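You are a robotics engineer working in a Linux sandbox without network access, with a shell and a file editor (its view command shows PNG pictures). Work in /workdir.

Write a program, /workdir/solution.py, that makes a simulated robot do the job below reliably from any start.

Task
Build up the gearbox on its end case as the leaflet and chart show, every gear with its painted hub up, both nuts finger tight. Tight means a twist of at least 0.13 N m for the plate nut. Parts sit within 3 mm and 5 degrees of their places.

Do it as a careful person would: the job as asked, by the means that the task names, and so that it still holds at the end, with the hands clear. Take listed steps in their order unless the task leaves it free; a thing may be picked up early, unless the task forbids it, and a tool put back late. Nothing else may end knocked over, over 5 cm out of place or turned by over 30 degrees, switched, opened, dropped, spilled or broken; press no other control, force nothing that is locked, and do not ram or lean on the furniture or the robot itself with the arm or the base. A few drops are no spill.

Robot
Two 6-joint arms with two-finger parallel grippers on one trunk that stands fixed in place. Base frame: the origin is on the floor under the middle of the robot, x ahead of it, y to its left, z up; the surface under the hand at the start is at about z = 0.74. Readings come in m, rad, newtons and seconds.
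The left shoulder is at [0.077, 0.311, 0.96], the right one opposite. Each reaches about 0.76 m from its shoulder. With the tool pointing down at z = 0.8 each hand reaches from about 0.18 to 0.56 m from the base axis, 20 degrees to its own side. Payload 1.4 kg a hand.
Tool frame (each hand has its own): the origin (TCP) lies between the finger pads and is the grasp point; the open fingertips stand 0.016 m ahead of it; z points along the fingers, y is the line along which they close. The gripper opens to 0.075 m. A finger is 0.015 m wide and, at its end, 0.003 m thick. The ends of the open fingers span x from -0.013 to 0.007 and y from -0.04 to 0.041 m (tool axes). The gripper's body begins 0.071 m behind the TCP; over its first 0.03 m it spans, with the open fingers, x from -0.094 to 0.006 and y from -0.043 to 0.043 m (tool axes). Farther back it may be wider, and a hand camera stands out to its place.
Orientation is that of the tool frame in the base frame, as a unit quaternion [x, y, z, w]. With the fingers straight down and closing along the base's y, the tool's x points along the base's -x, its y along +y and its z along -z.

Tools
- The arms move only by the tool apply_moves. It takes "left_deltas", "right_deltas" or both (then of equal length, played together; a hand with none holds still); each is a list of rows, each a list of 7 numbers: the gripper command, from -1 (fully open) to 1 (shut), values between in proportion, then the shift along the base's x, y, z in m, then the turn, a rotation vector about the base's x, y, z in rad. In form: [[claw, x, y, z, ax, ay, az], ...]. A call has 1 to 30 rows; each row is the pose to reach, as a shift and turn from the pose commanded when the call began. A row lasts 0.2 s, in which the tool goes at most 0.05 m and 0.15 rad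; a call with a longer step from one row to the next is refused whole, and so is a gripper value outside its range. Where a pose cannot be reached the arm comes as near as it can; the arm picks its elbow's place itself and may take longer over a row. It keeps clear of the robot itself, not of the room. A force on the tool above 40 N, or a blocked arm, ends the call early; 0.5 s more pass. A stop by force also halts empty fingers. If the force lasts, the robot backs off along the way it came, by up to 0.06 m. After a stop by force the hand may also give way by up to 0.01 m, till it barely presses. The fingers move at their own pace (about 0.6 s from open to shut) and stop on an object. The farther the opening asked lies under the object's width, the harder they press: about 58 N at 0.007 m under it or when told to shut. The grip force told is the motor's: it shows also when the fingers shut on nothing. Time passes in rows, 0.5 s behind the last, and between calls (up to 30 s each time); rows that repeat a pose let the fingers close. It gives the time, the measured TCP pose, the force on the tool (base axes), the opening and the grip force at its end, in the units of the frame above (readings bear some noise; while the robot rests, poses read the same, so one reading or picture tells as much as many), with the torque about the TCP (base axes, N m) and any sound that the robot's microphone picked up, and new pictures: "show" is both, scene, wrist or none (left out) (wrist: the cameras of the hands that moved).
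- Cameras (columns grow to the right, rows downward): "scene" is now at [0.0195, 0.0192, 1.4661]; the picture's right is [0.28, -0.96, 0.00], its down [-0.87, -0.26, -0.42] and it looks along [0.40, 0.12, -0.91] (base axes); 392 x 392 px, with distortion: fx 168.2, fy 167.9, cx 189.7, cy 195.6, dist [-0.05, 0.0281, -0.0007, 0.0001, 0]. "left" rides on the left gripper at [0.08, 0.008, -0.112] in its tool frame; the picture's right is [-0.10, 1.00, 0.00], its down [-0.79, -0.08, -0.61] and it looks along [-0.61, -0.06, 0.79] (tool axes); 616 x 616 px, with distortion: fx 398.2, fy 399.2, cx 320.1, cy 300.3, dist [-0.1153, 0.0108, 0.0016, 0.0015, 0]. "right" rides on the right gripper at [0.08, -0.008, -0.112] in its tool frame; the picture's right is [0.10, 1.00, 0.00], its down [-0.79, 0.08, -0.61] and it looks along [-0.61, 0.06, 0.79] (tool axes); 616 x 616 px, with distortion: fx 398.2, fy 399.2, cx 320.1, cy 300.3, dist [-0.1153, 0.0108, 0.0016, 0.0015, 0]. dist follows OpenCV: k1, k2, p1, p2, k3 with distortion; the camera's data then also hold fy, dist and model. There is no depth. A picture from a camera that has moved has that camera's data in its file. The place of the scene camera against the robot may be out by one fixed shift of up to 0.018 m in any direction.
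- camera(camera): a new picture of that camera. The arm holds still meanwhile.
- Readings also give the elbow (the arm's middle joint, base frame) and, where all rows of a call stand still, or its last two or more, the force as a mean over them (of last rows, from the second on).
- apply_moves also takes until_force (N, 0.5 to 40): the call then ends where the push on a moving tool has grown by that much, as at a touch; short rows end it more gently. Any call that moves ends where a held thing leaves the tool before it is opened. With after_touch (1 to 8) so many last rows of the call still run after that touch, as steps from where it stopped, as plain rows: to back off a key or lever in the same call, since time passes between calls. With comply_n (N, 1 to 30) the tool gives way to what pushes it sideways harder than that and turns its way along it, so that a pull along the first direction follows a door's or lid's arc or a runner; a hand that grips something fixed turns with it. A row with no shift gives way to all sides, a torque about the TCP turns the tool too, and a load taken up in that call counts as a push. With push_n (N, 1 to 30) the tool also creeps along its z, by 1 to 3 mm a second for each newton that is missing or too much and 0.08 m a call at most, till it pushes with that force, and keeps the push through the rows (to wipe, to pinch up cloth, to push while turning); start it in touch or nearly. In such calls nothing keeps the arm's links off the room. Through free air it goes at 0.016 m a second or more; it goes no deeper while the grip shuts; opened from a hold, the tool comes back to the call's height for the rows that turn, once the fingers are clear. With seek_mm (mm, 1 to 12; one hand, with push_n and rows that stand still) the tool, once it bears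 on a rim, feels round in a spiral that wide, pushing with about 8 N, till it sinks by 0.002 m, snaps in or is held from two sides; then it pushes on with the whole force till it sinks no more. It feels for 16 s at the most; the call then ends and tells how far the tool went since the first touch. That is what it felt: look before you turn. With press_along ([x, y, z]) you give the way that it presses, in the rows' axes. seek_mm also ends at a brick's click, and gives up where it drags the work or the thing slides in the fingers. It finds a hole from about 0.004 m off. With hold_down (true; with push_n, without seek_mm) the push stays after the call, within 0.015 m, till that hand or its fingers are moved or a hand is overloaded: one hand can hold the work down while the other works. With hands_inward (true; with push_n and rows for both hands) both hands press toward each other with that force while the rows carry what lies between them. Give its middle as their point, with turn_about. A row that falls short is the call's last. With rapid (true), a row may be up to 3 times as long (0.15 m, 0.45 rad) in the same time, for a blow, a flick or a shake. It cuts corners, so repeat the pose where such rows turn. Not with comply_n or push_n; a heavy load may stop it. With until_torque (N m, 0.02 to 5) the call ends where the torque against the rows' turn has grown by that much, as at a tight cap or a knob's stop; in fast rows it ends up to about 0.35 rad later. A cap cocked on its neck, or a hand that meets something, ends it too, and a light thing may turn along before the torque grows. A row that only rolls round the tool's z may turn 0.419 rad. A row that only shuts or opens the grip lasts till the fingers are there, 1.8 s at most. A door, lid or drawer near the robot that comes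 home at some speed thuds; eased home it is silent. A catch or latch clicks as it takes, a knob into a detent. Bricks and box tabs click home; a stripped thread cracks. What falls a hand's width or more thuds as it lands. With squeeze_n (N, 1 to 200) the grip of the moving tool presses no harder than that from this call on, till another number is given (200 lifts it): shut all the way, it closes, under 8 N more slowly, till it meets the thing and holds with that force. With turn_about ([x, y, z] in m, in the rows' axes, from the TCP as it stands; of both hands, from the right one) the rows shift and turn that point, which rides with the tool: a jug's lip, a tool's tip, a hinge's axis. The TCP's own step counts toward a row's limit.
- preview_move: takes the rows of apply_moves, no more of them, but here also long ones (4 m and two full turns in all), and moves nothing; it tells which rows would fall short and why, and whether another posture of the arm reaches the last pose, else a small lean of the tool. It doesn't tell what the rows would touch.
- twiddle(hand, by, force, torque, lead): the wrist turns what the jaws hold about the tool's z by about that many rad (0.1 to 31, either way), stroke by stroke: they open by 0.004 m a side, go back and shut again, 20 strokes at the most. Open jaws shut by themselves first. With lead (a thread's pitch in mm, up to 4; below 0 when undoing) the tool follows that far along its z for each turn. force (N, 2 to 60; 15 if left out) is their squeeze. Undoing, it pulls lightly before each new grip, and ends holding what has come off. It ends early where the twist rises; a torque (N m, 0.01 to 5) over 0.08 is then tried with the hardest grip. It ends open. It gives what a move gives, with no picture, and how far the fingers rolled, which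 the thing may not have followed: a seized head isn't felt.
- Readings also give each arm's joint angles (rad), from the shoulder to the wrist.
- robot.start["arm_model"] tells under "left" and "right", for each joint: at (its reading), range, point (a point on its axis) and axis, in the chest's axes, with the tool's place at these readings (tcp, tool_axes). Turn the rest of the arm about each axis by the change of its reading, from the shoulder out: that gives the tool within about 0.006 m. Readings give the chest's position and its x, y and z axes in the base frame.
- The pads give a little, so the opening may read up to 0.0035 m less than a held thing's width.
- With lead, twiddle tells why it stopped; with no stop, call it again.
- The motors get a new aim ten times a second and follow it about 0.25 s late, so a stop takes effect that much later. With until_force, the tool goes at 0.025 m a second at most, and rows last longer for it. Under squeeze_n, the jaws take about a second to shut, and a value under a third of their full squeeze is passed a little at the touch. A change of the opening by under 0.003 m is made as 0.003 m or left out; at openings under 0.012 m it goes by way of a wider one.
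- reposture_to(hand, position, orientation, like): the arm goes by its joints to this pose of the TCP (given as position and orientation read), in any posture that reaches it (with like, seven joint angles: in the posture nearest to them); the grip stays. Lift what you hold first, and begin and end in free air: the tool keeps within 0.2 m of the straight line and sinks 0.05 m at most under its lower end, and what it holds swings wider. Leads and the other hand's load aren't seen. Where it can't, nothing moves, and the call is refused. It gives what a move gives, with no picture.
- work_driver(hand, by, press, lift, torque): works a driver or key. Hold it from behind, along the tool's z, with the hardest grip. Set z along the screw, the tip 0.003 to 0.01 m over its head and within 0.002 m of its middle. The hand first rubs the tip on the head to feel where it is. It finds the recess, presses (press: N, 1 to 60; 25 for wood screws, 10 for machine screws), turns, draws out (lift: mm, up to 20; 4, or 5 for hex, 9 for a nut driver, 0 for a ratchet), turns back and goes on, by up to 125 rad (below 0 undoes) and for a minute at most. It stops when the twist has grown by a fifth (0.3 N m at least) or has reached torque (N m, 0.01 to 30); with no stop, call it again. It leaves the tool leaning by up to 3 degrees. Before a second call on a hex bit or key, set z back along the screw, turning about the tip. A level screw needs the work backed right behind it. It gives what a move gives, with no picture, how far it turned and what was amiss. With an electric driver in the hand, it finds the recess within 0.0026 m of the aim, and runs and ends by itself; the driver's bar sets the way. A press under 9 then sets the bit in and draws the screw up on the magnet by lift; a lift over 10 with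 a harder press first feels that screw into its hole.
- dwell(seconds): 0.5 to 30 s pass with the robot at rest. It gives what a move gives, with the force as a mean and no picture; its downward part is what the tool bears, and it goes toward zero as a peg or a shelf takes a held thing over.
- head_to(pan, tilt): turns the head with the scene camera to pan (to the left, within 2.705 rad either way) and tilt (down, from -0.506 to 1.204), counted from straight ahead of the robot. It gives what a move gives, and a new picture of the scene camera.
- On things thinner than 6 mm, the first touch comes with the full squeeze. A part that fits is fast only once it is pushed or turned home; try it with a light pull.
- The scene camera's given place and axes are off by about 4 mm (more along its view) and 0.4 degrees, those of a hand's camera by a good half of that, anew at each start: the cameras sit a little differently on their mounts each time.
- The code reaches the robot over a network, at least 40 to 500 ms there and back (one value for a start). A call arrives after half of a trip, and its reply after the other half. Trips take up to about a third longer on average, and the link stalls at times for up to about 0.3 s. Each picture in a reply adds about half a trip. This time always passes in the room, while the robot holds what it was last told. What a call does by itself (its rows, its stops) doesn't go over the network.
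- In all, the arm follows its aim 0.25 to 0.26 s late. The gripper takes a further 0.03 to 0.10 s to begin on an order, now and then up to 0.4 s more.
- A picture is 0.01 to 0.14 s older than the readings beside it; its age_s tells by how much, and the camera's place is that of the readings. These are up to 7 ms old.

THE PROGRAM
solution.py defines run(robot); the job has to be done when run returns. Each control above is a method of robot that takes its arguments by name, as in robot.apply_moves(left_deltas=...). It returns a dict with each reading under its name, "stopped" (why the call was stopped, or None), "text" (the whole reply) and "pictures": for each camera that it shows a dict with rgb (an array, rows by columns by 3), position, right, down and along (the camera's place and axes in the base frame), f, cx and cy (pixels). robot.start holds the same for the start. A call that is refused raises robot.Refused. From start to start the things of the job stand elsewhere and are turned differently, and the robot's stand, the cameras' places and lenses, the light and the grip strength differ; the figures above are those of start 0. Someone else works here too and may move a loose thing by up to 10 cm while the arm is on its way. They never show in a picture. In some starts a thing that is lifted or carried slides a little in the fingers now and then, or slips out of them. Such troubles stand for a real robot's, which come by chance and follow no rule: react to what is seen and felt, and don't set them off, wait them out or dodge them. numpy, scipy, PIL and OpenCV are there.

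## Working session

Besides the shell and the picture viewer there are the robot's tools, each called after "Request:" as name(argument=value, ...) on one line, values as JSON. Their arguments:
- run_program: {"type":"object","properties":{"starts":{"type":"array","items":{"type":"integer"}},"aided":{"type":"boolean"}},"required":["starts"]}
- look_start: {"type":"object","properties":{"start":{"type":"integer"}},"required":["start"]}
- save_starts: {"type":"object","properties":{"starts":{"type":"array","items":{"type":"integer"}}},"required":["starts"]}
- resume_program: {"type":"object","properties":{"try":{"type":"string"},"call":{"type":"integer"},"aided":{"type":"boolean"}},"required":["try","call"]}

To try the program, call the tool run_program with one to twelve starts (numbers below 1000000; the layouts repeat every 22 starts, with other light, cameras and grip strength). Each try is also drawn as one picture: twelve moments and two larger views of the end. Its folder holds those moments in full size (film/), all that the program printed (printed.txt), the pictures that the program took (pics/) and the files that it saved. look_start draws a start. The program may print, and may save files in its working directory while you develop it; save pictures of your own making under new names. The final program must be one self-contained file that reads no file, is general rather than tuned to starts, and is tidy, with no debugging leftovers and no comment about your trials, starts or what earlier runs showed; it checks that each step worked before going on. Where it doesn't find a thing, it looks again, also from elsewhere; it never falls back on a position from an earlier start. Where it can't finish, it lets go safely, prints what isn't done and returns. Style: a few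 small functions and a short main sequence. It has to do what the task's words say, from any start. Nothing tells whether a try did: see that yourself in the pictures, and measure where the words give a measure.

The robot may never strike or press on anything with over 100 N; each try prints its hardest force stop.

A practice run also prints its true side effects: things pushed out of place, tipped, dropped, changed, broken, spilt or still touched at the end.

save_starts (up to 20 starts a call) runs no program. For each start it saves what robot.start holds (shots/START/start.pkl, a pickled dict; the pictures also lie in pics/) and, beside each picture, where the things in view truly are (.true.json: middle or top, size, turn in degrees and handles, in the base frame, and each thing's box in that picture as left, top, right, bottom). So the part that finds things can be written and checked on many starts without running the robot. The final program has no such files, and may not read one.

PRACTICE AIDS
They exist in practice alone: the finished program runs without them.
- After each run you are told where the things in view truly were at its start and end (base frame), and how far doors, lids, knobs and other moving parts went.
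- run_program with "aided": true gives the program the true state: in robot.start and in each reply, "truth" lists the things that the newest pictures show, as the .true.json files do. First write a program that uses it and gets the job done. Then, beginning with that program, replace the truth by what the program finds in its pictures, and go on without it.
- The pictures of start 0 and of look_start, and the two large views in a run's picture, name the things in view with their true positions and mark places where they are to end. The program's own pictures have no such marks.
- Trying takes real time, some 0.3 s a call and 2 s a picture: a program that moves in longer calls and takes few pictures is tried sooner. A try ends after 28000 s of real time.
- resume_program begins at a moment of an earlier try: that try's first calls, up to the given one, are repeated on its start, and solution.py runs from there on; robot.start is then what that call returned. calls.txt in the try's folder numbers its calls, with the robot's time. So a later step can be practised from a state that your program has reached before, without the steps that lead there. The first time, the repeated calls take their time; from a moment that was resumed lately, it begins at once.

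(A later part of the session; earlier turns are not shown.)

```bash
cd /workdir && cat src/h_work.py
```

```text
# ---------------------------------------------------------------- taking parts and standing them down

HOVER, STROKE = 14 * MM, np.radians(120)


def travel(arm, bench, pose, look=True):
    """Takes the hand over everything to a pose, and there a picture."""
    if arm.adrift:
        arm.glide(raised(arm.tool(), max(0.96 - arm.tool()[0][2], 0)), 0.035)
        arm.reposture(arm.aim)
    room, aims = route(arm, pose, bench.obstacles())
    note('  room %.0f' % (room * 1e3))
    if room < 0:
        raise Trouble(f"the {arm.hand} arm has no free way")
    done = arm.play(aims + aims[-1:], look)
    check_grip(arm)
    if not done:
        raise Trouble(f"the {arm.hand} arm was stopped on its way")
    if look:
        orient(arm, bench)


def check_grip(arm):
    if arm.held and arm.opening < thickness(arm.held.kind, arm.held.pose) - 7 * MM:
        kind, arm.held = arm.held.kind, None
        raise Trouble(f"the {kind.name} slipped out")


def park(arms, bench, but=None):
    """Takes the arms to their resting places."""
    for arm in arms:
        rest = look_pose(*LOOKS[arm.hand][-1])
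        if arm is not but:
            if length(arm.tool()[0] - rest[0]) > 0.04:
                travel(arm, bench, rest, look=False)
            arm.adrift = True


def orient(arm, bench):
    """Places the arm's newest picture on the map."""
    view, clear = arm.view, arm.view.clear.copy()
    bench.hide_case(view)
    if arm.held:
        view.hide(arm.held.balls(view.tool())[:, :3])
    locate(view, bench.grains)
    view.clear = clear


def lengthwise(pose):
    return tuple(bearing_of(pose[1][:, 0]) + np.array([0, np.pi]))


def loose_site(bench, part, room=3 * MM):
    """Where a part lies; a lying nut is taken across its axis unless there is no room to spare."""
    fixed = part.kind in CROSSWISE or part.kind is LYING[NUT] and room > 0
    return Site(part.pose[0], bench.obstacles(part), 12 * MM, lengthwise(part.pose) if fixed else (), room=room)


def post_site(bench, kind, post):
    seat = bench.seat(post)
    site = Site(bench.at(post, seat), bench.obstacles(), 10 * MM, rise=post.top + HOVER - seat)
    if kind is PLATE:
        return replace(site, spare=6 * MM, yaws=lengthwise(bench.case), falls=(10 * MM,))
    if kind is NUT:
        return replace(site, spare=16 * MM, swing=STROKE / 2)
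    return replace(site, falls=tuple(np.arange(4 * MM, np.clip(post.top - seat - 10 * MM, 5 * MM, 55 * MM), 8 * MM)))


def put_grips(arms, bench, kind, post):
    """The ways to hold a part on its post; if possible only those in which the hand's camera sees it well."""
    site = post_site(bench, kind, post)
    return grips(arms, kind, site, leans=LEANS[3:8]) or grips(arms, kind, site)


def through_grips(bench, part, puts):
    """Grips on a loose part whose hold also serves for one of the grips `puts`, each with the cost of both."""
    site = loose_site(bench, part)
    takes = [(best_grip(put.arm, part.kind, put.inner, site), put) for put in puts]
    return [take._replace(cost=take.cost + put.cost) for take, put in takes if take.cost < np.inf]


def plain_grips(arms, bench, part):
    """Grips on a loose part; on a fallen one they cost the less, the nearer to upright they can roll it."""
    for take in grips(arms, part.kind, loose_site(bench, part)):
        held = Part(part.kind, carried(inverted(holding(take.inner, part.pose[0], take.yaw)), part.pose))
        yield take._replace(cost=take.cost + 12 * (1 - rolled(held)[0])) if part.down else take


def choices(arms, bench, kind, puts):
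    """Ways to take a part of a kind, the handiest first: the grip, the part, and whether the hold serves to mount it."""
    leans = np.radians(np.arange(-20, 58, 1.5))
    tiers = ((lambda part: [] if part.kind.proper else through_grips(bench, part, puts), True),
             (lambda part: plain_grips(arms, bench, part), False),
             (lambda part: grips(arms, part.kind, loose_site(bench, part, -5 * MM), makeshift, leans), False))
    for takes, direct in tiers:
        ways = [(take, part, direct) for part in bench.parts if part.sort() is kind for take in takes(part)]
        yield from sorted(ways, key=lambda way: way[0].cost)


def guesses(part):
    """Where to begin looking for a part's outline: a nut may lie on any face, and the long plate's height matters."""
    if part.kind is NUT:
        return [part] + [Part(kind, (part.pose[0], rot_z(yaw))) for kind, yaw in tumbles(NUT, 30)]
    return [Part(part.kind, raised(part.pose, z * MM)) for z in ((0, -4, 4, 8) if part.kind is PLATE else (0,))]


def level_moves(reach, degrees=(0,)):
    return spread(*[np.arange(-reach, reach + 1) * MM] * 2, [0], [0], [0], np.radians(degrees))


def white_gear(view, position, doubt):
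    """The white gear as it lies near a place, judged by its colours and edges, and how sure that is."""
    finds = []
    for score, kind, pose in sorted(white_gear_lies(view, position), key=lambda lie: (lie[1] is LYING[WHITE], -lie[0]))[:14]:
        exact, share = Part(kind, pose).measure(view, pose, level_moves(6), doubt)
        finds.append((Part(kind, exact if share > 0.6 else pose, bool(kind.proper)), score + 0.3 * share))
    return max(finds, key=lambda find: find[1])


def size_up(view, part):
    """A loose part as a close picture shows it, or None."""
    best, doubt = (0.3, None), [3 * MM, 3 * MM, 1.5 * MM] + [0.01 * (part.kind is PLATE)] * 2 + [0.05]
    if part.kind is WHITE:
        part, score = white_gear(view, part.pose[0], doubt)
        note('   lie %.2f' % score, part.kind.name, part.pose[0] * 1e3, np.degrees(bearing_of(part.pose[1][:, 0])))
        if part.down:
            return part if score > 0.55 else None
    if part.down:
        pose, share = part.measure(view, part.pose, np.zeros((1, 6)), np.divide(doubt, 3))
        return replace(part, pose=pose) if share > 0.5 else part
    for guess in guesses(part):
        most, step = (12, 6) if guess.kind is LYING[NUT] else {NUT: (27, 6), PLATE: (3, 1)}.get(guess.sort(), (0, 1))
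        level = level_moves(16, np.arange(-most, most + 1, step))
        moves = level if guess.kind.proper else np.r_[level, level @ block_diag(view.pose[1], np.eye(3)).T]
        pose, share = guess.measure(view, guess.pose, moves, doubt)
        if share > max(best[0], 0.5 if guess.kind.proper else 0):
            best = share, Part(guess.kind, pose, bool(guess.kind.proper))
    note('   see %.2f' % best[0], best[1] and best[1].kind.name, best[1] and difference(best[1].pose, part.pose) * 1e3)
    return best[1]


def inspect(arm, bench, part, grip):
    """Measures a loose part from close by; gives the grip that fits it as it lies, or None if that needs a new plan."""
    try:
        travel(arm, bench, raised(holding(grip.inner, part.pose[0], grip.yaw), 40 * MM))
        keep('see', arm.view, part)
        seen = size_up(arm.view, part)
        if not seen or seen.down and bench.crowded(seen, but=part):
            raise Trouble(f"the {part.kind.name} is not where it seemed to be")
    except Trouble:
        bench.forget(part)
        raise
    as_thought = seen.down == part.down and length((seen.pose[0] - part.pose[0])[:2]) < 7 * MM
    part.kind, part.pose, part.down = seen.kind, seen.pose, seen.down
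    yaw = part.squared(grip.yaw)
    square = replace(loose_site(bench, part, 0), yaws=(yaw,))
    if part.sort() is NUT and (abs(yaw - grip.yaw) > 0.55 or best_grip(arm, part.kind, grip.inner, square).cost == np.inf):
        yaw = grip.yaw
    return grip._replace(yaw=yaw) if as_thought else None


def grasp(arm, low, width, push):
    """Lands round a part and shuts the jaws; if they catch on what lies under its neck, once more a little higher."""
    for _ in range(4):
        arm.land(low, push)
        note('   landed', difference(arm.tool(), low) * 1e3)
        if abs(arm.tool()[0][2] - low[0][2] - 0.3 * MM) < 2.5 * MM:
            break
    arm.grip(0, squeeze_n=200)
    if arm.opening > width + 4 * MM:
        arm.grip(width + 12 * MM)
        arm.glide(raised(low, 3 * MM), 1 * MM)
        arm.grip(0)
    note('   down', difference(arm.tool(), low) * 1e3, 'width %.1f' % (arm.opening * 1e3), arm.reply[arm.hand + '_force'])
    return arm.tool()[0][2] - low[0][2]


def pick(bench, part, grip):
    """Takes a loose part, after a close look at it; True if the hold is as it was meant to be."""
    arm, kind, width = grip.arm, part.kind, thickness(part.kind, grip.inner)
    arm.gap = min(width + 12 * MM, FULL_OPENING)
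    grip = inspect(arm, bench, part, grip)
    if not grip:
        return False
    high = grasp(arm, holding(grip.inner, part.pose[0], grip.yaw), width, 0.4 if part.sort() in (NUT, PLATE) else 1)
    bench.parts.remove(part)
    miss = abs(arm.opening - width + 1 * MM)
    if miss > (7 if kind.proper or kind is NUT else 3) * MM or high > 9 * MM:
        arm.grip(width + 12 * MM)
        raise Trouble(f"the {kind.name} was not gripped well")
    position, R = carried(inverted(arm.tool()), part.pose if kind.proper else (part.pose[0], rot_z(part.squared(grip.yaw))))
    arm.held = Part(kind, (position * [1, 0, 1], R))
    return high < 4 * MM and miss < 3 * MM


def resting_place(arm, bench, kind, inner, puts):
    """The tool's pose that stands a part on a free place from which one of the grips `puts` can fetch it."""
    ways, handy = [], [0.38, 0.15 * (puts[0].arm if puts else arm).side, BENCH]
    for pose in sorted(bench.free_places(kind), key=lambda pose: length(pose[0] - handy)):
        leave = best_grip(arm, kind, inner, loose_site(bench, Part(kind, pose)))
        if leave.cost < np.inf:
            fetch = min((take.cost for take in through_grips(bench, Part(kind, pose), puts[:4])), default=99)
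            ways.append((leave.cost + fetch, holding(inner, pose[0], leave.yaw)))
            if sum(way[0] < 99 for way in ways) == 8 or len(ways) == 40:
                break
    if not ways:
        raise Trouble(f"there is no place for the {kind.name}")
    return min(ways, key=lambda way: way[0])[1]


def stand_down(arm, bench, puts=()):
    """Stands the held part on the bench; one that had fallen over is rolled so that it settles on its next face."""
    kind, inner, after = arm.held.kind, arm.held.pose, arm.held.kind
    if kind.proper and (kind.proper in LYING or rolled(arm.held)[0] > 0.3):
        inner, after = rolled(arm.held)[1], kind.proper
    low = resting_place(arm, bench, after, inner, puts)
    note('   stand', after.name, low[0] * 1e3, np.degrees([lean_of(inner), bearing_of(carried(low, inner)[1][:, 0])]))
    travel(arm, bench, raised(low, 25 * MM), look=False)
    arm.settle(low, 12 * MM)
    arm.lower(low[0][2], 1)
    position, R = carried(arm.tool(), inner)
    bench.parts.append(Part(after, standing(position, bearing_of(R[:, 0]))))
    arm.held = None
    arm.grip(arm.opening + 13 * MM)
    arm.glide(raised(low, 30 * MM))


def look_again(arms, bench, near):
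    """Looks for what is missing: first round a place, then all over the bench."""
    sights = sorted(zip(bench.grains, [(arm, look) for arm in arms for look in LOOKS[arm.hand]]),
                    key=lambda sight: length(sight[0].view.pose[0] - near) + 1 - sight[0].view.sees(near[None])[0])
    views = []
    for batch, least in ((sights[:2], 0.35), (sights[2:5], 0.25), (sights[5:], 0.08)):
        if not bench.missing():
            return
        for _, (arm, look) in sorted(batch, key=lambda sight: sight[1][0].side):
            park(arms, bench, but=arm)
            arm.gap = FULL_OPENING
            travel(arm, bench, look_pose(*look))
            bench.hide_case(arm.view)
            views.append(arm.view)
        keep('look', views, bench)
        bench.search(views, least, fallen=True)
```

```bash
cd /workdir && cat src/i_build.py src/g_bench.py
```

```text
# ---------------------------------------------------------------- putting parts in their places

PAD = np.array([2, 0, 11]) * MM
STEPS = np.arange(-6, 6.1, 0.6) * MM
LEAD, SNUG, NUT_GAP = 0.5 * MM, 0.2, 2 * NUT.neck + 16 * MM


def check_hold(arm):
    """Measures in the newest picture how the part now lies in the fingers: it may have sunk, or swung between the pads."""
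    check_grip(arm)
    view, tool = arm.view, arm.view.tool()
    pose = carried(tool, arm.held.pose)
    sinks, swings = spread(np.arange(-8, 10, 0.5) * MM, np.linspace(-0.4, 0.15, 23)).T
    turns = np.outer(swings, tool[1][:, 1])
    slips = np.c_[np.outer(sinks, view.pose[1][:, 1]) + np.cross(turns, pose[0] - placed(tool, PAD)), turns]
    pose, share = arm.held.measure(view, pose, slips, [1.2 * MM] * 3 + [0.02] * 3)
    note('   held %.2f' % share, difference(carried(inverted(tool), pose), arm.held.pose) * 1e3)
    if share > 0.45:
        arm.held.pose = carried(inverted(tool), pose)
    view.hide(arm.held.balls(tool)[:, :3])


def check_case(view, bench):
    """The case's pose as this picture has it."""
    shifts = spread(STEPS, STEPS, STEPS[2::4], [0], [0], [0]) @ block_diag(view.pose[1], np.eye(3)).T
    covered, capped = bench.seat(RIGHT), bench.seat(MIDDLE) > MIDDLE.foot
    case, share = measure(view, lambda eye: case_outline(eye, covered, capped), bench.case, shifts, [1.5 * MM] * 3 + [0.002] * 3)
    note('   case %.2f' % share, difference(case, bench.case) * 1e3)
    return case if share > 0.3 else bench.case


@dataclass
class Course:
    """How a part in some hold is brought down a post."""
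    grip: Grip
    case: tuple
    post: Post

    def at(self, height, turned=0.0):
        """The tool's pose with the part at that height."""
        return holding(self.grip.inner, placed(self.case, [self.post.x, self.post.y, height]), self.grip.yaw + turned)

    def path(self, height, sink, turned=0.0, stir=0.0, count=29):
        """Poses that sink from a height and turn clockwise; stirring feels for the fit."""
        steps = np.linspace(0, 1, count)
        offs = stir * np.sin(np.pi * steps) * np.array([np.cos(6 * np.pi * steps), np.sin(6 * np.pi * steps), 0 * steps])
        return [(position + off, R) for step, off in zip(steps, offs.T)
                for position, R in [self.at(height - sink * step, -turned * step)]]


def hover(arm, bench, post):
    """Holds the part upright over a post and measures both."""
    kind = arm.held.kind
    site = replace(post_site(bench, kind, post), room=1 * MM)
    for _ in range(4):
        grip = best_grip(arm, kind, arm.held.pose, site)
        if grip.cost == np.inf:
            break
        yaw = grip.yaw + site.swing
        over = holding(grip.inner, bench.at(post, post.top + HOVER), yaw)
        if arm.adrift or length(difference(over, arm.tool()) * [1, 1, 0.3, 0.1, 0.1, 0.1]) > 0.02:
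            travel(arm, bench, over, look=False)
        arm.settle(over, look=True)
        keep('over', arm.view, arm.held, bench.case, bench.seat(LEFT))
        check_hold(arm)
        if length(difference(arm.held.pose, grip.inner)[3:]) < 0.08:
            return Course(grip._replace(inner=arm.held.pose, yaw=yaw), check_case(arm.view, bench), post)
    raise Trouble(f"the {kind.name} cannot be brought to its place in this hold")


def enter(arm, bench, post):
    """Lowers the held part till it has gone on a post; where it catches at the mouth, it is stirred gently."""
    for _ in range(4):
        course = hover(arm, bench, post)
        top = course.at(post.top)
        if arm.poise(top, 9 * MM, 1.2 * MM):
            arm.lower(top[0][2] - 7 * MM, 1.5)
            note('   at', difference(arm.tool(), top) * 1e3)
            if arm.tool()[0][2] > top[0][2] - 8 * MM:
                arm.follow(course.path(post.top - 4 * MM, 6 * MM, stir=3 * MM), push=1)
            off = difference(arm.tool(), top)
            note('   on', off * 1e3, arm.reply[arm.hand + '_force'])
            check_grip(arm)
            if off[2] < -7 * MM and length(off[:2]) < 6 * MM:
                return course
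        arm.glide(course.at(post.top + HOVER), 8 * MM)
    raise Trouble(f"the {arm.held.kind.name} did not go on")


def sticking(view, case, kind, post, seat):
    """How far over its seat a part on a post is seen to stick, and the share of its outline that shows there."""
    part = Part(kind, carried(case, ([post.x, post.y, seat], np.eye(3))))
    keep('after', view, [part], case)
    view.hide(placed(case, np.vstack([arc(post.x, post.y, z, post.radius)[:, :3] for z in (seat + kind.height, post.top + 0.01)])))
    lifts = spread([0], [0], np.arange(-10, 60, 0.5) * MM, [0], [0], [0])
    if kind is PLATE:
        lifts = spread([0], [0], np.arange(-3, 22, 0.5) * MM, np.linspace(-0.08, 0.08, 17), np.linspace(-0.08, 0.08, 9), [0])
    pose, share = part.measure(view, part.pose, lifts, [1 * MM] * 3 + [0] * 3)
    note('   seat %.2f' % share, difference(pose, part.pose) * 1e3)
    return (placed(pose, part.hull()) - placed(part.pose, part.hull()))[:, 2].max(), share


def thread(arm, bench, post):
    """Puts the held part on its shaft, takes it as far down as the hand can follow, and lets it slide home."""
    kind, seat, course = arm.held.kind, bench.seat(post), enter(arm, bench, post)
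    for push in (0.5, 2.5, 5.5):
        arm.glide(course.at(seat + course.grip.fall), 6 * MM, push=push)
        note('   low', difference(arm.tool(), course.at(seat + course.grip.fall)) * 1e3, arm.reply[arm.hand + '_force'])
        if push > 1:
            arm.glide(arm.tool())
        arm.held = None
        arm.grip(2 * kind.neck + 10 * MM, look=True)
        high, share = sticking(arm.view, course.case, kind, post, seat)
        if high < 4 * MM or share < 0.6:
            bench.add(kind, post)
            return arm.glide(course.at(post.top + HOVER), 18 * MM)
        arm.glide(course.at(seat + max(high, course.grip.fall) + 3 * MM), 6 * MM)
        arm.grip(0)
    raise Stuck(f"the {kind.name} does not go down to its seat")


def press(arm, pose, push):
    """Comes down on a spot with the shut fingertips, presses, eases off and rises."""
    arm.glide(raised(pose, 28 * MM))
    for share in (0, 0.4, 1, 0.4):
        arm.glide(pose, 4 * MM, push=push * share)
        note('   press', difference(arm.tool(), pose) * 1e3, arm.reply[arm.hand + '_force'])
    arm.glide(raised(pose, 28 * MM), 8 * MM)


def cap(arm, bench, post):
    """Lays the held plate over studs and bearings and presses it down; if it binds, the nuts draw it the last bit."""
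    part, course = arm.held, enter(arm, bench, post)
    arm.glide(course.at(post.foot + 5 * MM), 3 * MM, push=2)
    arm.glide(arm.tool())
    arm.held = None
    arm.grip(2 * PLATE.neck + 6 * MM, look=True)
    if sticking(arm.view, course.case, PLATE, post, post.foot)[1] < 0.3:
        arm.grip(0)
        arm.held = part
        raise Trouble("the plate lies askew")
    arm.glide(course.at(post.top + HOVER), 9 * MM)
    arm.grip(0)
    for push, allowed in ((4, 3 * MM), (8, 3 * MM), (12, 5 * MM), (15, 6 * MM), (15, 7.5 * MM)):
        for y in (68 * MM, -68 * MM, 0):
            press(arm, replace(course, post=post._replace(y=y)).at(post.foot + 4 * MM), push)
        arm.glide(course.at(post.top + HOVER), look=True)
        if sticking(arm.view, check_case(arm.view, bench), PLATE, post, post.foot)[0] < allowed:
            return bench.add(PLATE, post)
    raise Stuck("the plate does not go down to its seat")


def start_nut(arm, bench, post):
    """Turns the held nut onto its stud, till a light pull shows that the thread has taken."""
    for _ in range(6):
        course = hover(arm, bench, post)
        top = course.at(post.top)
        arm.poise(top, 8 * MM, 1 * MM)
        arm.lower(top[0][2] - 2 * MM, 0.5)
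        arm.follow(course.path(post.top - 1 * MM, LEAD, STROKE, stir=2.5 * MM), push=1)
        low = arm.tool()[0][2]
        arm.glide(course.at(post.top + 13 * MM, -STROKE), 3 * MM)
        check_grip(arm)
        note('   pull %.1f' % ((arm.tool()[0][2] - low) * 1e3))
        if arm.tool()[0][2] - low < 6.5 * MM:
            arm.glide(course.at(post.top - 1.5 * MM, -STROKE), 3 * MM)
            return course
    raise Trouble("the nut did not take its thread")


def stands_fast(arm, stroke):
    """Turns the nut step by step; True once it is so tight that it prises the softly shut jaws apart, or off itself."""
    least, twist = arm.opening, 0.0
    for step in zip(stroke, stroke[1:]):
        arm.follow(step)
        note('    step %.1f' % (arm.opening * 1e3), arm.reply[arm.hand + '_ft_torque'][2], '%.1f' % np.degrees(turn_between(arm.tool()[1], step[1][1])[2]))
        least, twist = min(least, arm.opening), max(twist, arm.reply[arm.hand + "_ft_torque"][2])
        if arm.opening < NUT.neck:
            return twist > 1.25 * SNUG
        if arm.opening > least + 0.6 * MM:
            return True
    return False


def run_down(course, height):
    """Turns a nut down from a height, stroke by stroke, and gives the height at which it is tight.
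    The soft grip cannot overtighten it."""
    arm, foot = course.grip.arm, course.post.foot
    for _ in range(45):
        wary = height < foot + 3 * LEAD or "torque" in (arm.reply["stopped"] or "")
        stroke = course.path(max(height, foot), LEAD, STROKE, count=17)
        arm.grip(NUT_GAP)
        if arm.adrift:
            arm.reposture(arm.aim_for(arm.tool()))
        arm.follow(stroke[::-1])
        arm.grip(0, squeeze_n=30)
        note('   stroke %.1f' % (height * 1e3), 'width %.1f' % (arm.opening * 1e3), difference(arm.tool(), stroke[0]) * 1e3)
        if arm.opening < 2 * NUT.neck - 4 * MM:
            arm.grip(NUT_GAP)
            raise Trouble("the nut came off its stud")
        if arm.opening > 2 * NUT.neck + 3 * MM:
            height = max(height, foot) + 3 * LEAD
        elif not wary:
            arm.follow(stroke, until_torque=SNUG)
        elif stands_fast(arm, stroke):
            note('   tight', 'width %.1f' % (arm.opening * 1e3), arm.reply[arm.hand + '_ft_torque'], np.degrees(turn_between(arm.tool()[1], stroke[0][1])))
            arm.grip(NUT_GAP)
            arm.glide(raised(arm.tool(), 30 * MM), 8 * MM)
            return height
        height -= LEAD
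    raise Stuck("a nut does not come tight")


def screw(arm, bench, post):
    """Screws the held nut on its stud."""
    course = start_nut(arm, bench, post)
    course.grip, arm.held = course.grip._replace(inner=in_hand(NUT, lean_of(course.grip.inner))), None
    bench.nuts.append((course, run_down(course, post.top - 1.5 * MM)))
    bench.add(NUT, post)


def retighten(arms, bench, course, height):
    """Tries a nut again till it turns no farther, since the plate may have settled under it."""
    arm = course.grip.arm
    for _ in range(5):
        with suppress(Trouble):
            park(arms, bench, but=arm)
            arm.gap = NUT_GAP
            travel(arm, bench, course.at(course.post.top + HOVER, -STROKE), look=False)
            arm.glide(course.at(height + 1 * MM, -STROKE), 6 * MM)
            before, height = height, run_down(course, height)
            if before <= height < course.post.foot + 2.7 * MM:
                return
    raise Stuck("a nut is not known to be tight with the plate on its seat")


def fit(arms, bench, kind, post):
    """Fetches a part and mounts it. After a mishap it is stood down or looked for, and taken in another way."""
    puts, arm, mishaps = put_grips(arms, bench, kind, post), arms[0], 0
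    for _ in range(30 if puts else 0):
        try:
            if arm.held:
                stand_down(arm, bench, puts)
            look_again(arms, bench, np.r_[arm.tool()[0][:2], BENCH])
            ways = list(islice(choices(arms, bench, kind, puts), 1 + mishaps // 2 * 2))
            if not ways:
                bench.forget(*[part for part in bench.parts if part.sort() is kind])
                continue
            (take, part, direct), arm = ways[-1], ways[-1][0].arm
            note('  >', kind.name, arm.hand, direct, 'cost %.1f' % take.cost, np.degrees([lean_of(take.inner), take.yaw]), part.pose[0][:2] * 1e3)
            park(arms, bench, but=arm)
            if pick(bench, part, take) and direct:
                return {PLATE: cap, NUT: screw}.get(kind, thread)(arm, bench, post)
            if arm.held:
                mishaps = 0
        except Trouble as trouble:
            note(f"Trying again: {trouble}")
            mishaps += 1
    raise Stuck(f"the {kind.name} cannot be brought to its place")


def withdraw(arms, bench):
    """Stands down what is held, lets go and takes the hands clear."""
    for arm, _ in product(arms, range(3)):
        with suppress(Trouble):
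            if arm.held:
                stand_down(arm, bench)
            if arm.gap == 0:
                arm.grip(arm.opening + 10 * MM)
            park([arm], bench)


# ---------------------------------------------------------------- the job

ORDER = [(YELLOW, SHORT), (RED, RIGHT), (WHITE, LEFT), (HUB, RIGHT), (SLEEVE, LEFT), (ORANGE, RIGHT), (YELLOW, LEFT),
         (SLEEVE, RIGHT), (SLEEVE, LEFT), (BLUE, RIGHT), (GREEN, LEFT), (HUB, RIGHT), (SLEEVE, LEFT), (GREEN, RIGHT),
         (BLUE, LEFT), (BEARING, RIGHT), (BEARING, LEFT), (PLATE, MIDDLE), (NUT, STUDS[0]), (NUT, STUDS[1])]


def run(robot):
    arms, bench = [Arm(robot, hand) for hand in LOOKS], None
    try:
        bench = survey(arms)
        for kind, post in ORDER:
            fit(arms, bench, kind, post)
        for nut in bench.nuts:
            retighten(arms, bench, *nut)
        print("The gearbox is built and both nuts are tight.")
    except Stuck as why:
        print(f"Stopped: {why}. Not fitted:", ", ".join(kind.name for kind, _ in ORDER[len(bench.built) if bench else 0:]))
    if bench:
        withdraw(arms, bench)
# ---------------------------------------------------------------- what lies where

STOCK = {PLATE: 1, WHITE: 1, YELLOW: 2, GREEN: 2, BLUE: 2, ORANGE: 1, RED: 1, BEARING: 2, HUB: 2, SLEEVE: 4, NUT: 2}
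AREA = (0.12, -0.55), (0.9, 0.9)
REACH = cv2.convexHull(np.float32(np.vstack([arc(SHOULDER[0], y, 0, 0.76)[:, :2] for y in (SHOULDER[1], -SHOULDER[1])])))[:, 0]
# The robot's own trunk and the feet of its arms, with room to spare, as cylinders: x, y, radius, top over the bench.
TRUNK = [(0.13, y, 0.05, 0.14) for y in np.linspace(-0.41, 0.41, 28)] + [(0.06, y, 0.09, 0.27) for y in (0.3, -0.3)]
# Looks over the bench: x, y, z of the tool, heading and lean in degrees. The last one is the arm's resting place.
LOOKS = {"left": [(0.42, 0.54, 1.0, 15, 20), (0.36, 0.50, 0.98, 60, 5), (0.40, 0.40, 0.98, -45, 20), (0.44, 0.30, 1.0, 0, 22),
                  (0.44, 0.12, 1.0, -25, 20), (0.36, 0.24, 0.98, -90, 8), (0.25, 0.20, 1.0, -5, 0), RESTS[1]],
         "right": [(0.43, -0.34, 1.0, -5, 20), (0.34, -0.28, 0.98, -55, 5), (0.40, -0.22, 0.98, 55, 20), (0.45, -0.12, 1.0, 0, 22),
                   (0.42, 0.02, 1.0, 25, 20), (0.35, -0.08, 0.98, 100, 8), (0.25, -0.06, 1.0, 10, 0), RESTS[-1]]}


def look_pose(x, y, z, heading, lean):
    return np.array([x, y, z]), facing(np.radians(heading), np.radians(lean))


@dataclass(eq=False)
class Part:
    """A part with its pose: in the base frame, or in the tool's while it is held. It is `down` once a close look
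    has shown how it fell over."""
    kind: Kind
    pose: tuple
    down: bool = False

    def sort(self):
        """Its kind, whichever way up it is."""
        return self.kind.proper or self.kind

    def cylinders(self):
        x, y, z = self.pose[0] - UP * BENCH
        if self.kind is PLATE:
            spots = placed(self.pose, spread([-18 * MM, 0, 18 * MM], np.linspace(-98, 98, 15) * MM, [0]))
            return [(x, y, 12 * MM, z + PLATE.height) for x, y, _ in spots]
        return [(x, y, self.kind.radius, z + 10 * MM), (x, y, min(self.kind.neck, 15 * MM), z + self.kind.height)]

    def squared(self, yaw):
        """The nearest heading at which the jaws meet its flats, if it has any."""
        step = {**dict.fromkeys([PLATE, *LYING.values()], np.pi), NUT: np.pi / 3}.get(self.kind)
        return yaw + (bearing_of(self.pose[1][:, 0]) - yaw + step / 2) % step - step / 2 if step else yaw

    def hull(self):
        """Points round the part, in its own frame."""
        if self.kind is PLATE:
            return np.vstack([rectangle(28 * MM, 108 * MM, z, 12)[:, :3] for z in (0, PLATE.height)])
        rings = (0, self.kind.radius), (10 * MM, self.kind.radius), (self.kind.height, self.kind.neck)
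        return np.vstack([arc(0, 0, z, radius, count=16)[:, :3] for z, radius in rings])

    def measure(self, view, pose, moves, doubt):
        return measure(view, lambda eye: part_outline(self.kind, eye), pose, moves, doubt, self.kind in PAINTED)

    def balls(self, tool):
        points = placed(carried(tool, self.pose), self.hull())
        return np.c_[points, np.zeros(len(points))]


class Bench:
    """The map of the bench, the case, the loose parts and whatever else stands in the way."""

    def __init__(self, views):
        self.grains = calibrate(views)
        plan = Plan(views, *AREA, 3 * MM)
        self.outline = cv2.intersectConvexConvex(plan.bench(), REACH)[1][:, 0]
        score, position, yaw = plan.within(self.outline).find(CASE, 1, np.radians(np.arange(-14, 15, 2)))[0]
        if score < 0.25:
            raise Trouble("the end case is not in sight")
        self.case = fit_edges(views, case_outline, standing(position, yaw), [0.01, 0.01, 0, 0, 0, 0.05], (8, 5, 3, 2))[0]
        self.parts, self.built, self.nuts, self.duds, self.walls = [], [], [], [], []
        for view in views:
            self.hide_case(view)
        self.search(views, 0.2)
        self.walls = self.find_walls(plan)

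    def at(self, post, height=0.0):
        """The place on a post's axis at that height over the bench."""
        return placed(self.case, np.r_[post[:2], height])

    def hide_case(self, view):
        for post in (LEFT, RIGHT, *PILLARS, *STUDS):
            view.hide(placed(self.case, np.vstack([arc(*post[:2], z, post[2] + 2 * MM)[:, :3] for z in post[3:]])))
        for part in self.built:
            view.hide(placed(part.pose, np.vstack([part.hull() + off for off in spread(*[(-3 * MM, 3 * MM)] * 3)])))

    def taken(self, margin):
        """Discs (x, y, radius) over the loose parts, the case and what lies behind the walls."""
        behind = [(x + back, y, radius) for x, y, radius, _ in self.walls for back in (-0.01, 0.03, 0.07, 0.11)]
        cylinders = [c for part in self.parts for c in part.cylinders()] + self.case_cylinders() + behind
        return [(x, y, radius + margin) for x, y, radius, *_ in cylinders]

    def missing(self):
        """How many parts of each kind are unaccounted for."""
        return Counter(STOCK) - Counter(part.sort() for part in self.parts + self.built)

    def crowded(self, part, but=None):
        """Whether another loose part is known to lie at this one's place."""
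        return any(length(other.pose[0] - part.pose[0]) < 18 * MM for other in self.parts if other is not but)

    def forget(self, *parts):
        """Gives up parts that are not where they seemed to be."""
        self.parts = [part for part in self.parts if part not in parts]
        self.duds += parts

    def search(self, views, least, fallen=False):
        """Adds the missing parts that these views show."""
        coarse, fine = Plan(views, *AREA, 3 * MM), Plan(views, *AREA, 1.25 * MM)
        for kind, count in self.missing().items():
            plan, yaws = (coarse, np.radians(np.arange(-90, 90, 3))) if kind is PLATE else (fine, (0.0,))
            taken = self.taken(min(0.6 * kind.radius, 12 * MM))
            plan.within(self.outline, taken, [part.pose[0] for part in self.duds if part.sort() is kind])
            lies = [(kind, 1)] + [(ways[kind], 0.7) for ways in (UPSET, LYING) if fallen and kind in ways]
            finds = [(score * trust, Part(lie, standing(*place))) for lie, trust in lies for score, *place in plan.find(lie, count, yaws)]
            for score, part in sorted(finds, key=lambda find: -find[0]):
                note('   found', part.kind.name, '%.2f' % score, part.pose[0] * 1e3)
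                if score > least and self.missing()[kind] and not self.crowded(part):
                    self.parts.append(Part(kind, part.pose) if kind in LYING else part)

    def find_walls(self, plan):
        """Whatever stands at the back of the bench, as a row of cylinders on the first cells that hide its top."""
        wood, seen = plan.layer(5, "wood")
        hidden = ((wood < 0.3) & (seen > 0.5)).astype(np.uint8)
        for x, y, radius in self.taken(15 * MM):
            cv2.circle(hidden, plan.cells((x, y)).tolist(), int(radius / plan.cell), 0, -1)
        hidden = cv2.morphologyEx(hidden, cv2.MORPH_OPEN, disc(4))
        hidden[:plan.cells(self.case[0])[1] + 30] = 0
        feet = [plan.low + plan.cell * np.array([hidden[:, k].argmax(), k]) for k in range(0, plan.shape[1], 5) if hidden[:, k].any()]
        return [(x + 0.02 + back, y, 0.02, top) for x, y in feet for back, top in ((0, 0.05), (0.008, 0.12), (0.02, 0.27))]

    def case_cylinders(self):
        rim = [(x, y, 9 * MM, 13 * MM) for x, y in rectangle(70 * MM, 120 * MM, 0, 16)[:, :2]]
        body = [(x, y, 40 * MM, 21 * MM) for x, y in spread([-0.02, 0.02], np.linspace(-0.075, 0.075, 5))]
        posts = [(x, y, radius, top) for x, y, radius, _, top in (SHORT, LEFT, RIGHT, *PILLARS, *STUDS)]
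        return [(*self.at(np.array(c))[:2], *c[2:]) for c in rim + body + posts]

    def obstacles(self, but=None):
        parts = [c for part in self.parts + self.built if part is not but for c in part.cylinders()]
        return np.array(TRUNK + self.walls + self.case_cylinders() + parts)

    def free_places(self, kind):
        """Poses on the bench that leave room round such a part."""
        obstacles, spots = self.obstacles(), spread(np.arange(0.2, 0.6, 0.025), np.arange(-0.4, 0.6, 0.025))
        for spot, yaw in product(spots, np.radians(np.arange(0, 180, 22.5)) if kind is PLATE else [0.0]):
            own = np.array(Part(kind, standing(spot, yaw)).cylinders())
            room = cdist(own[:, :2], obstacles[:, :2]) - obstacles[:, 2] - own[:, 2:3]
            if room.min() > 20 * MM and all(cv2.pointPolygonTest(self.outline, c[:2], True) > c[2] + 0.03 for c in own):
                yield standing(spot, yaw)

    def seat(self, post):
        """The height at which the next part on a post comes to rest."""
        below = [part for part in self.built if length((part.pose[0] - self.at(post))[:2]) < 5 * MM]
        return post.foot + sum(part.kind.height for part in below)

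    def add(self, kind, post):
        self.built.append(Part(kind, (self.at(post, self.seat(post)), self.case[1])))


def survey(arms):
    """Each hand looks over its side of the bench and comes to rest; if the case does not show, again from elsewhere."""
    for arm in arms:
        arm.reposture(arm.aim_for(look_pose(*LOOKS[arm.hand][-1])))
    for higher in (0, 0.03, -0.02):
        with suppress(Trouble):
            views = []
            for arm in arms:
                for look in LOOKS[arm.hand]:
                    aims = arm.between(arm.aim, arm.aim_for(raised(look_pose(*look), higher)))
                    arm.play(aims + aims[-1:] * 2, look=True)
                    views.append(arm.view)
            return Bench(views)
    raise Stuck("the end case was not found")
```

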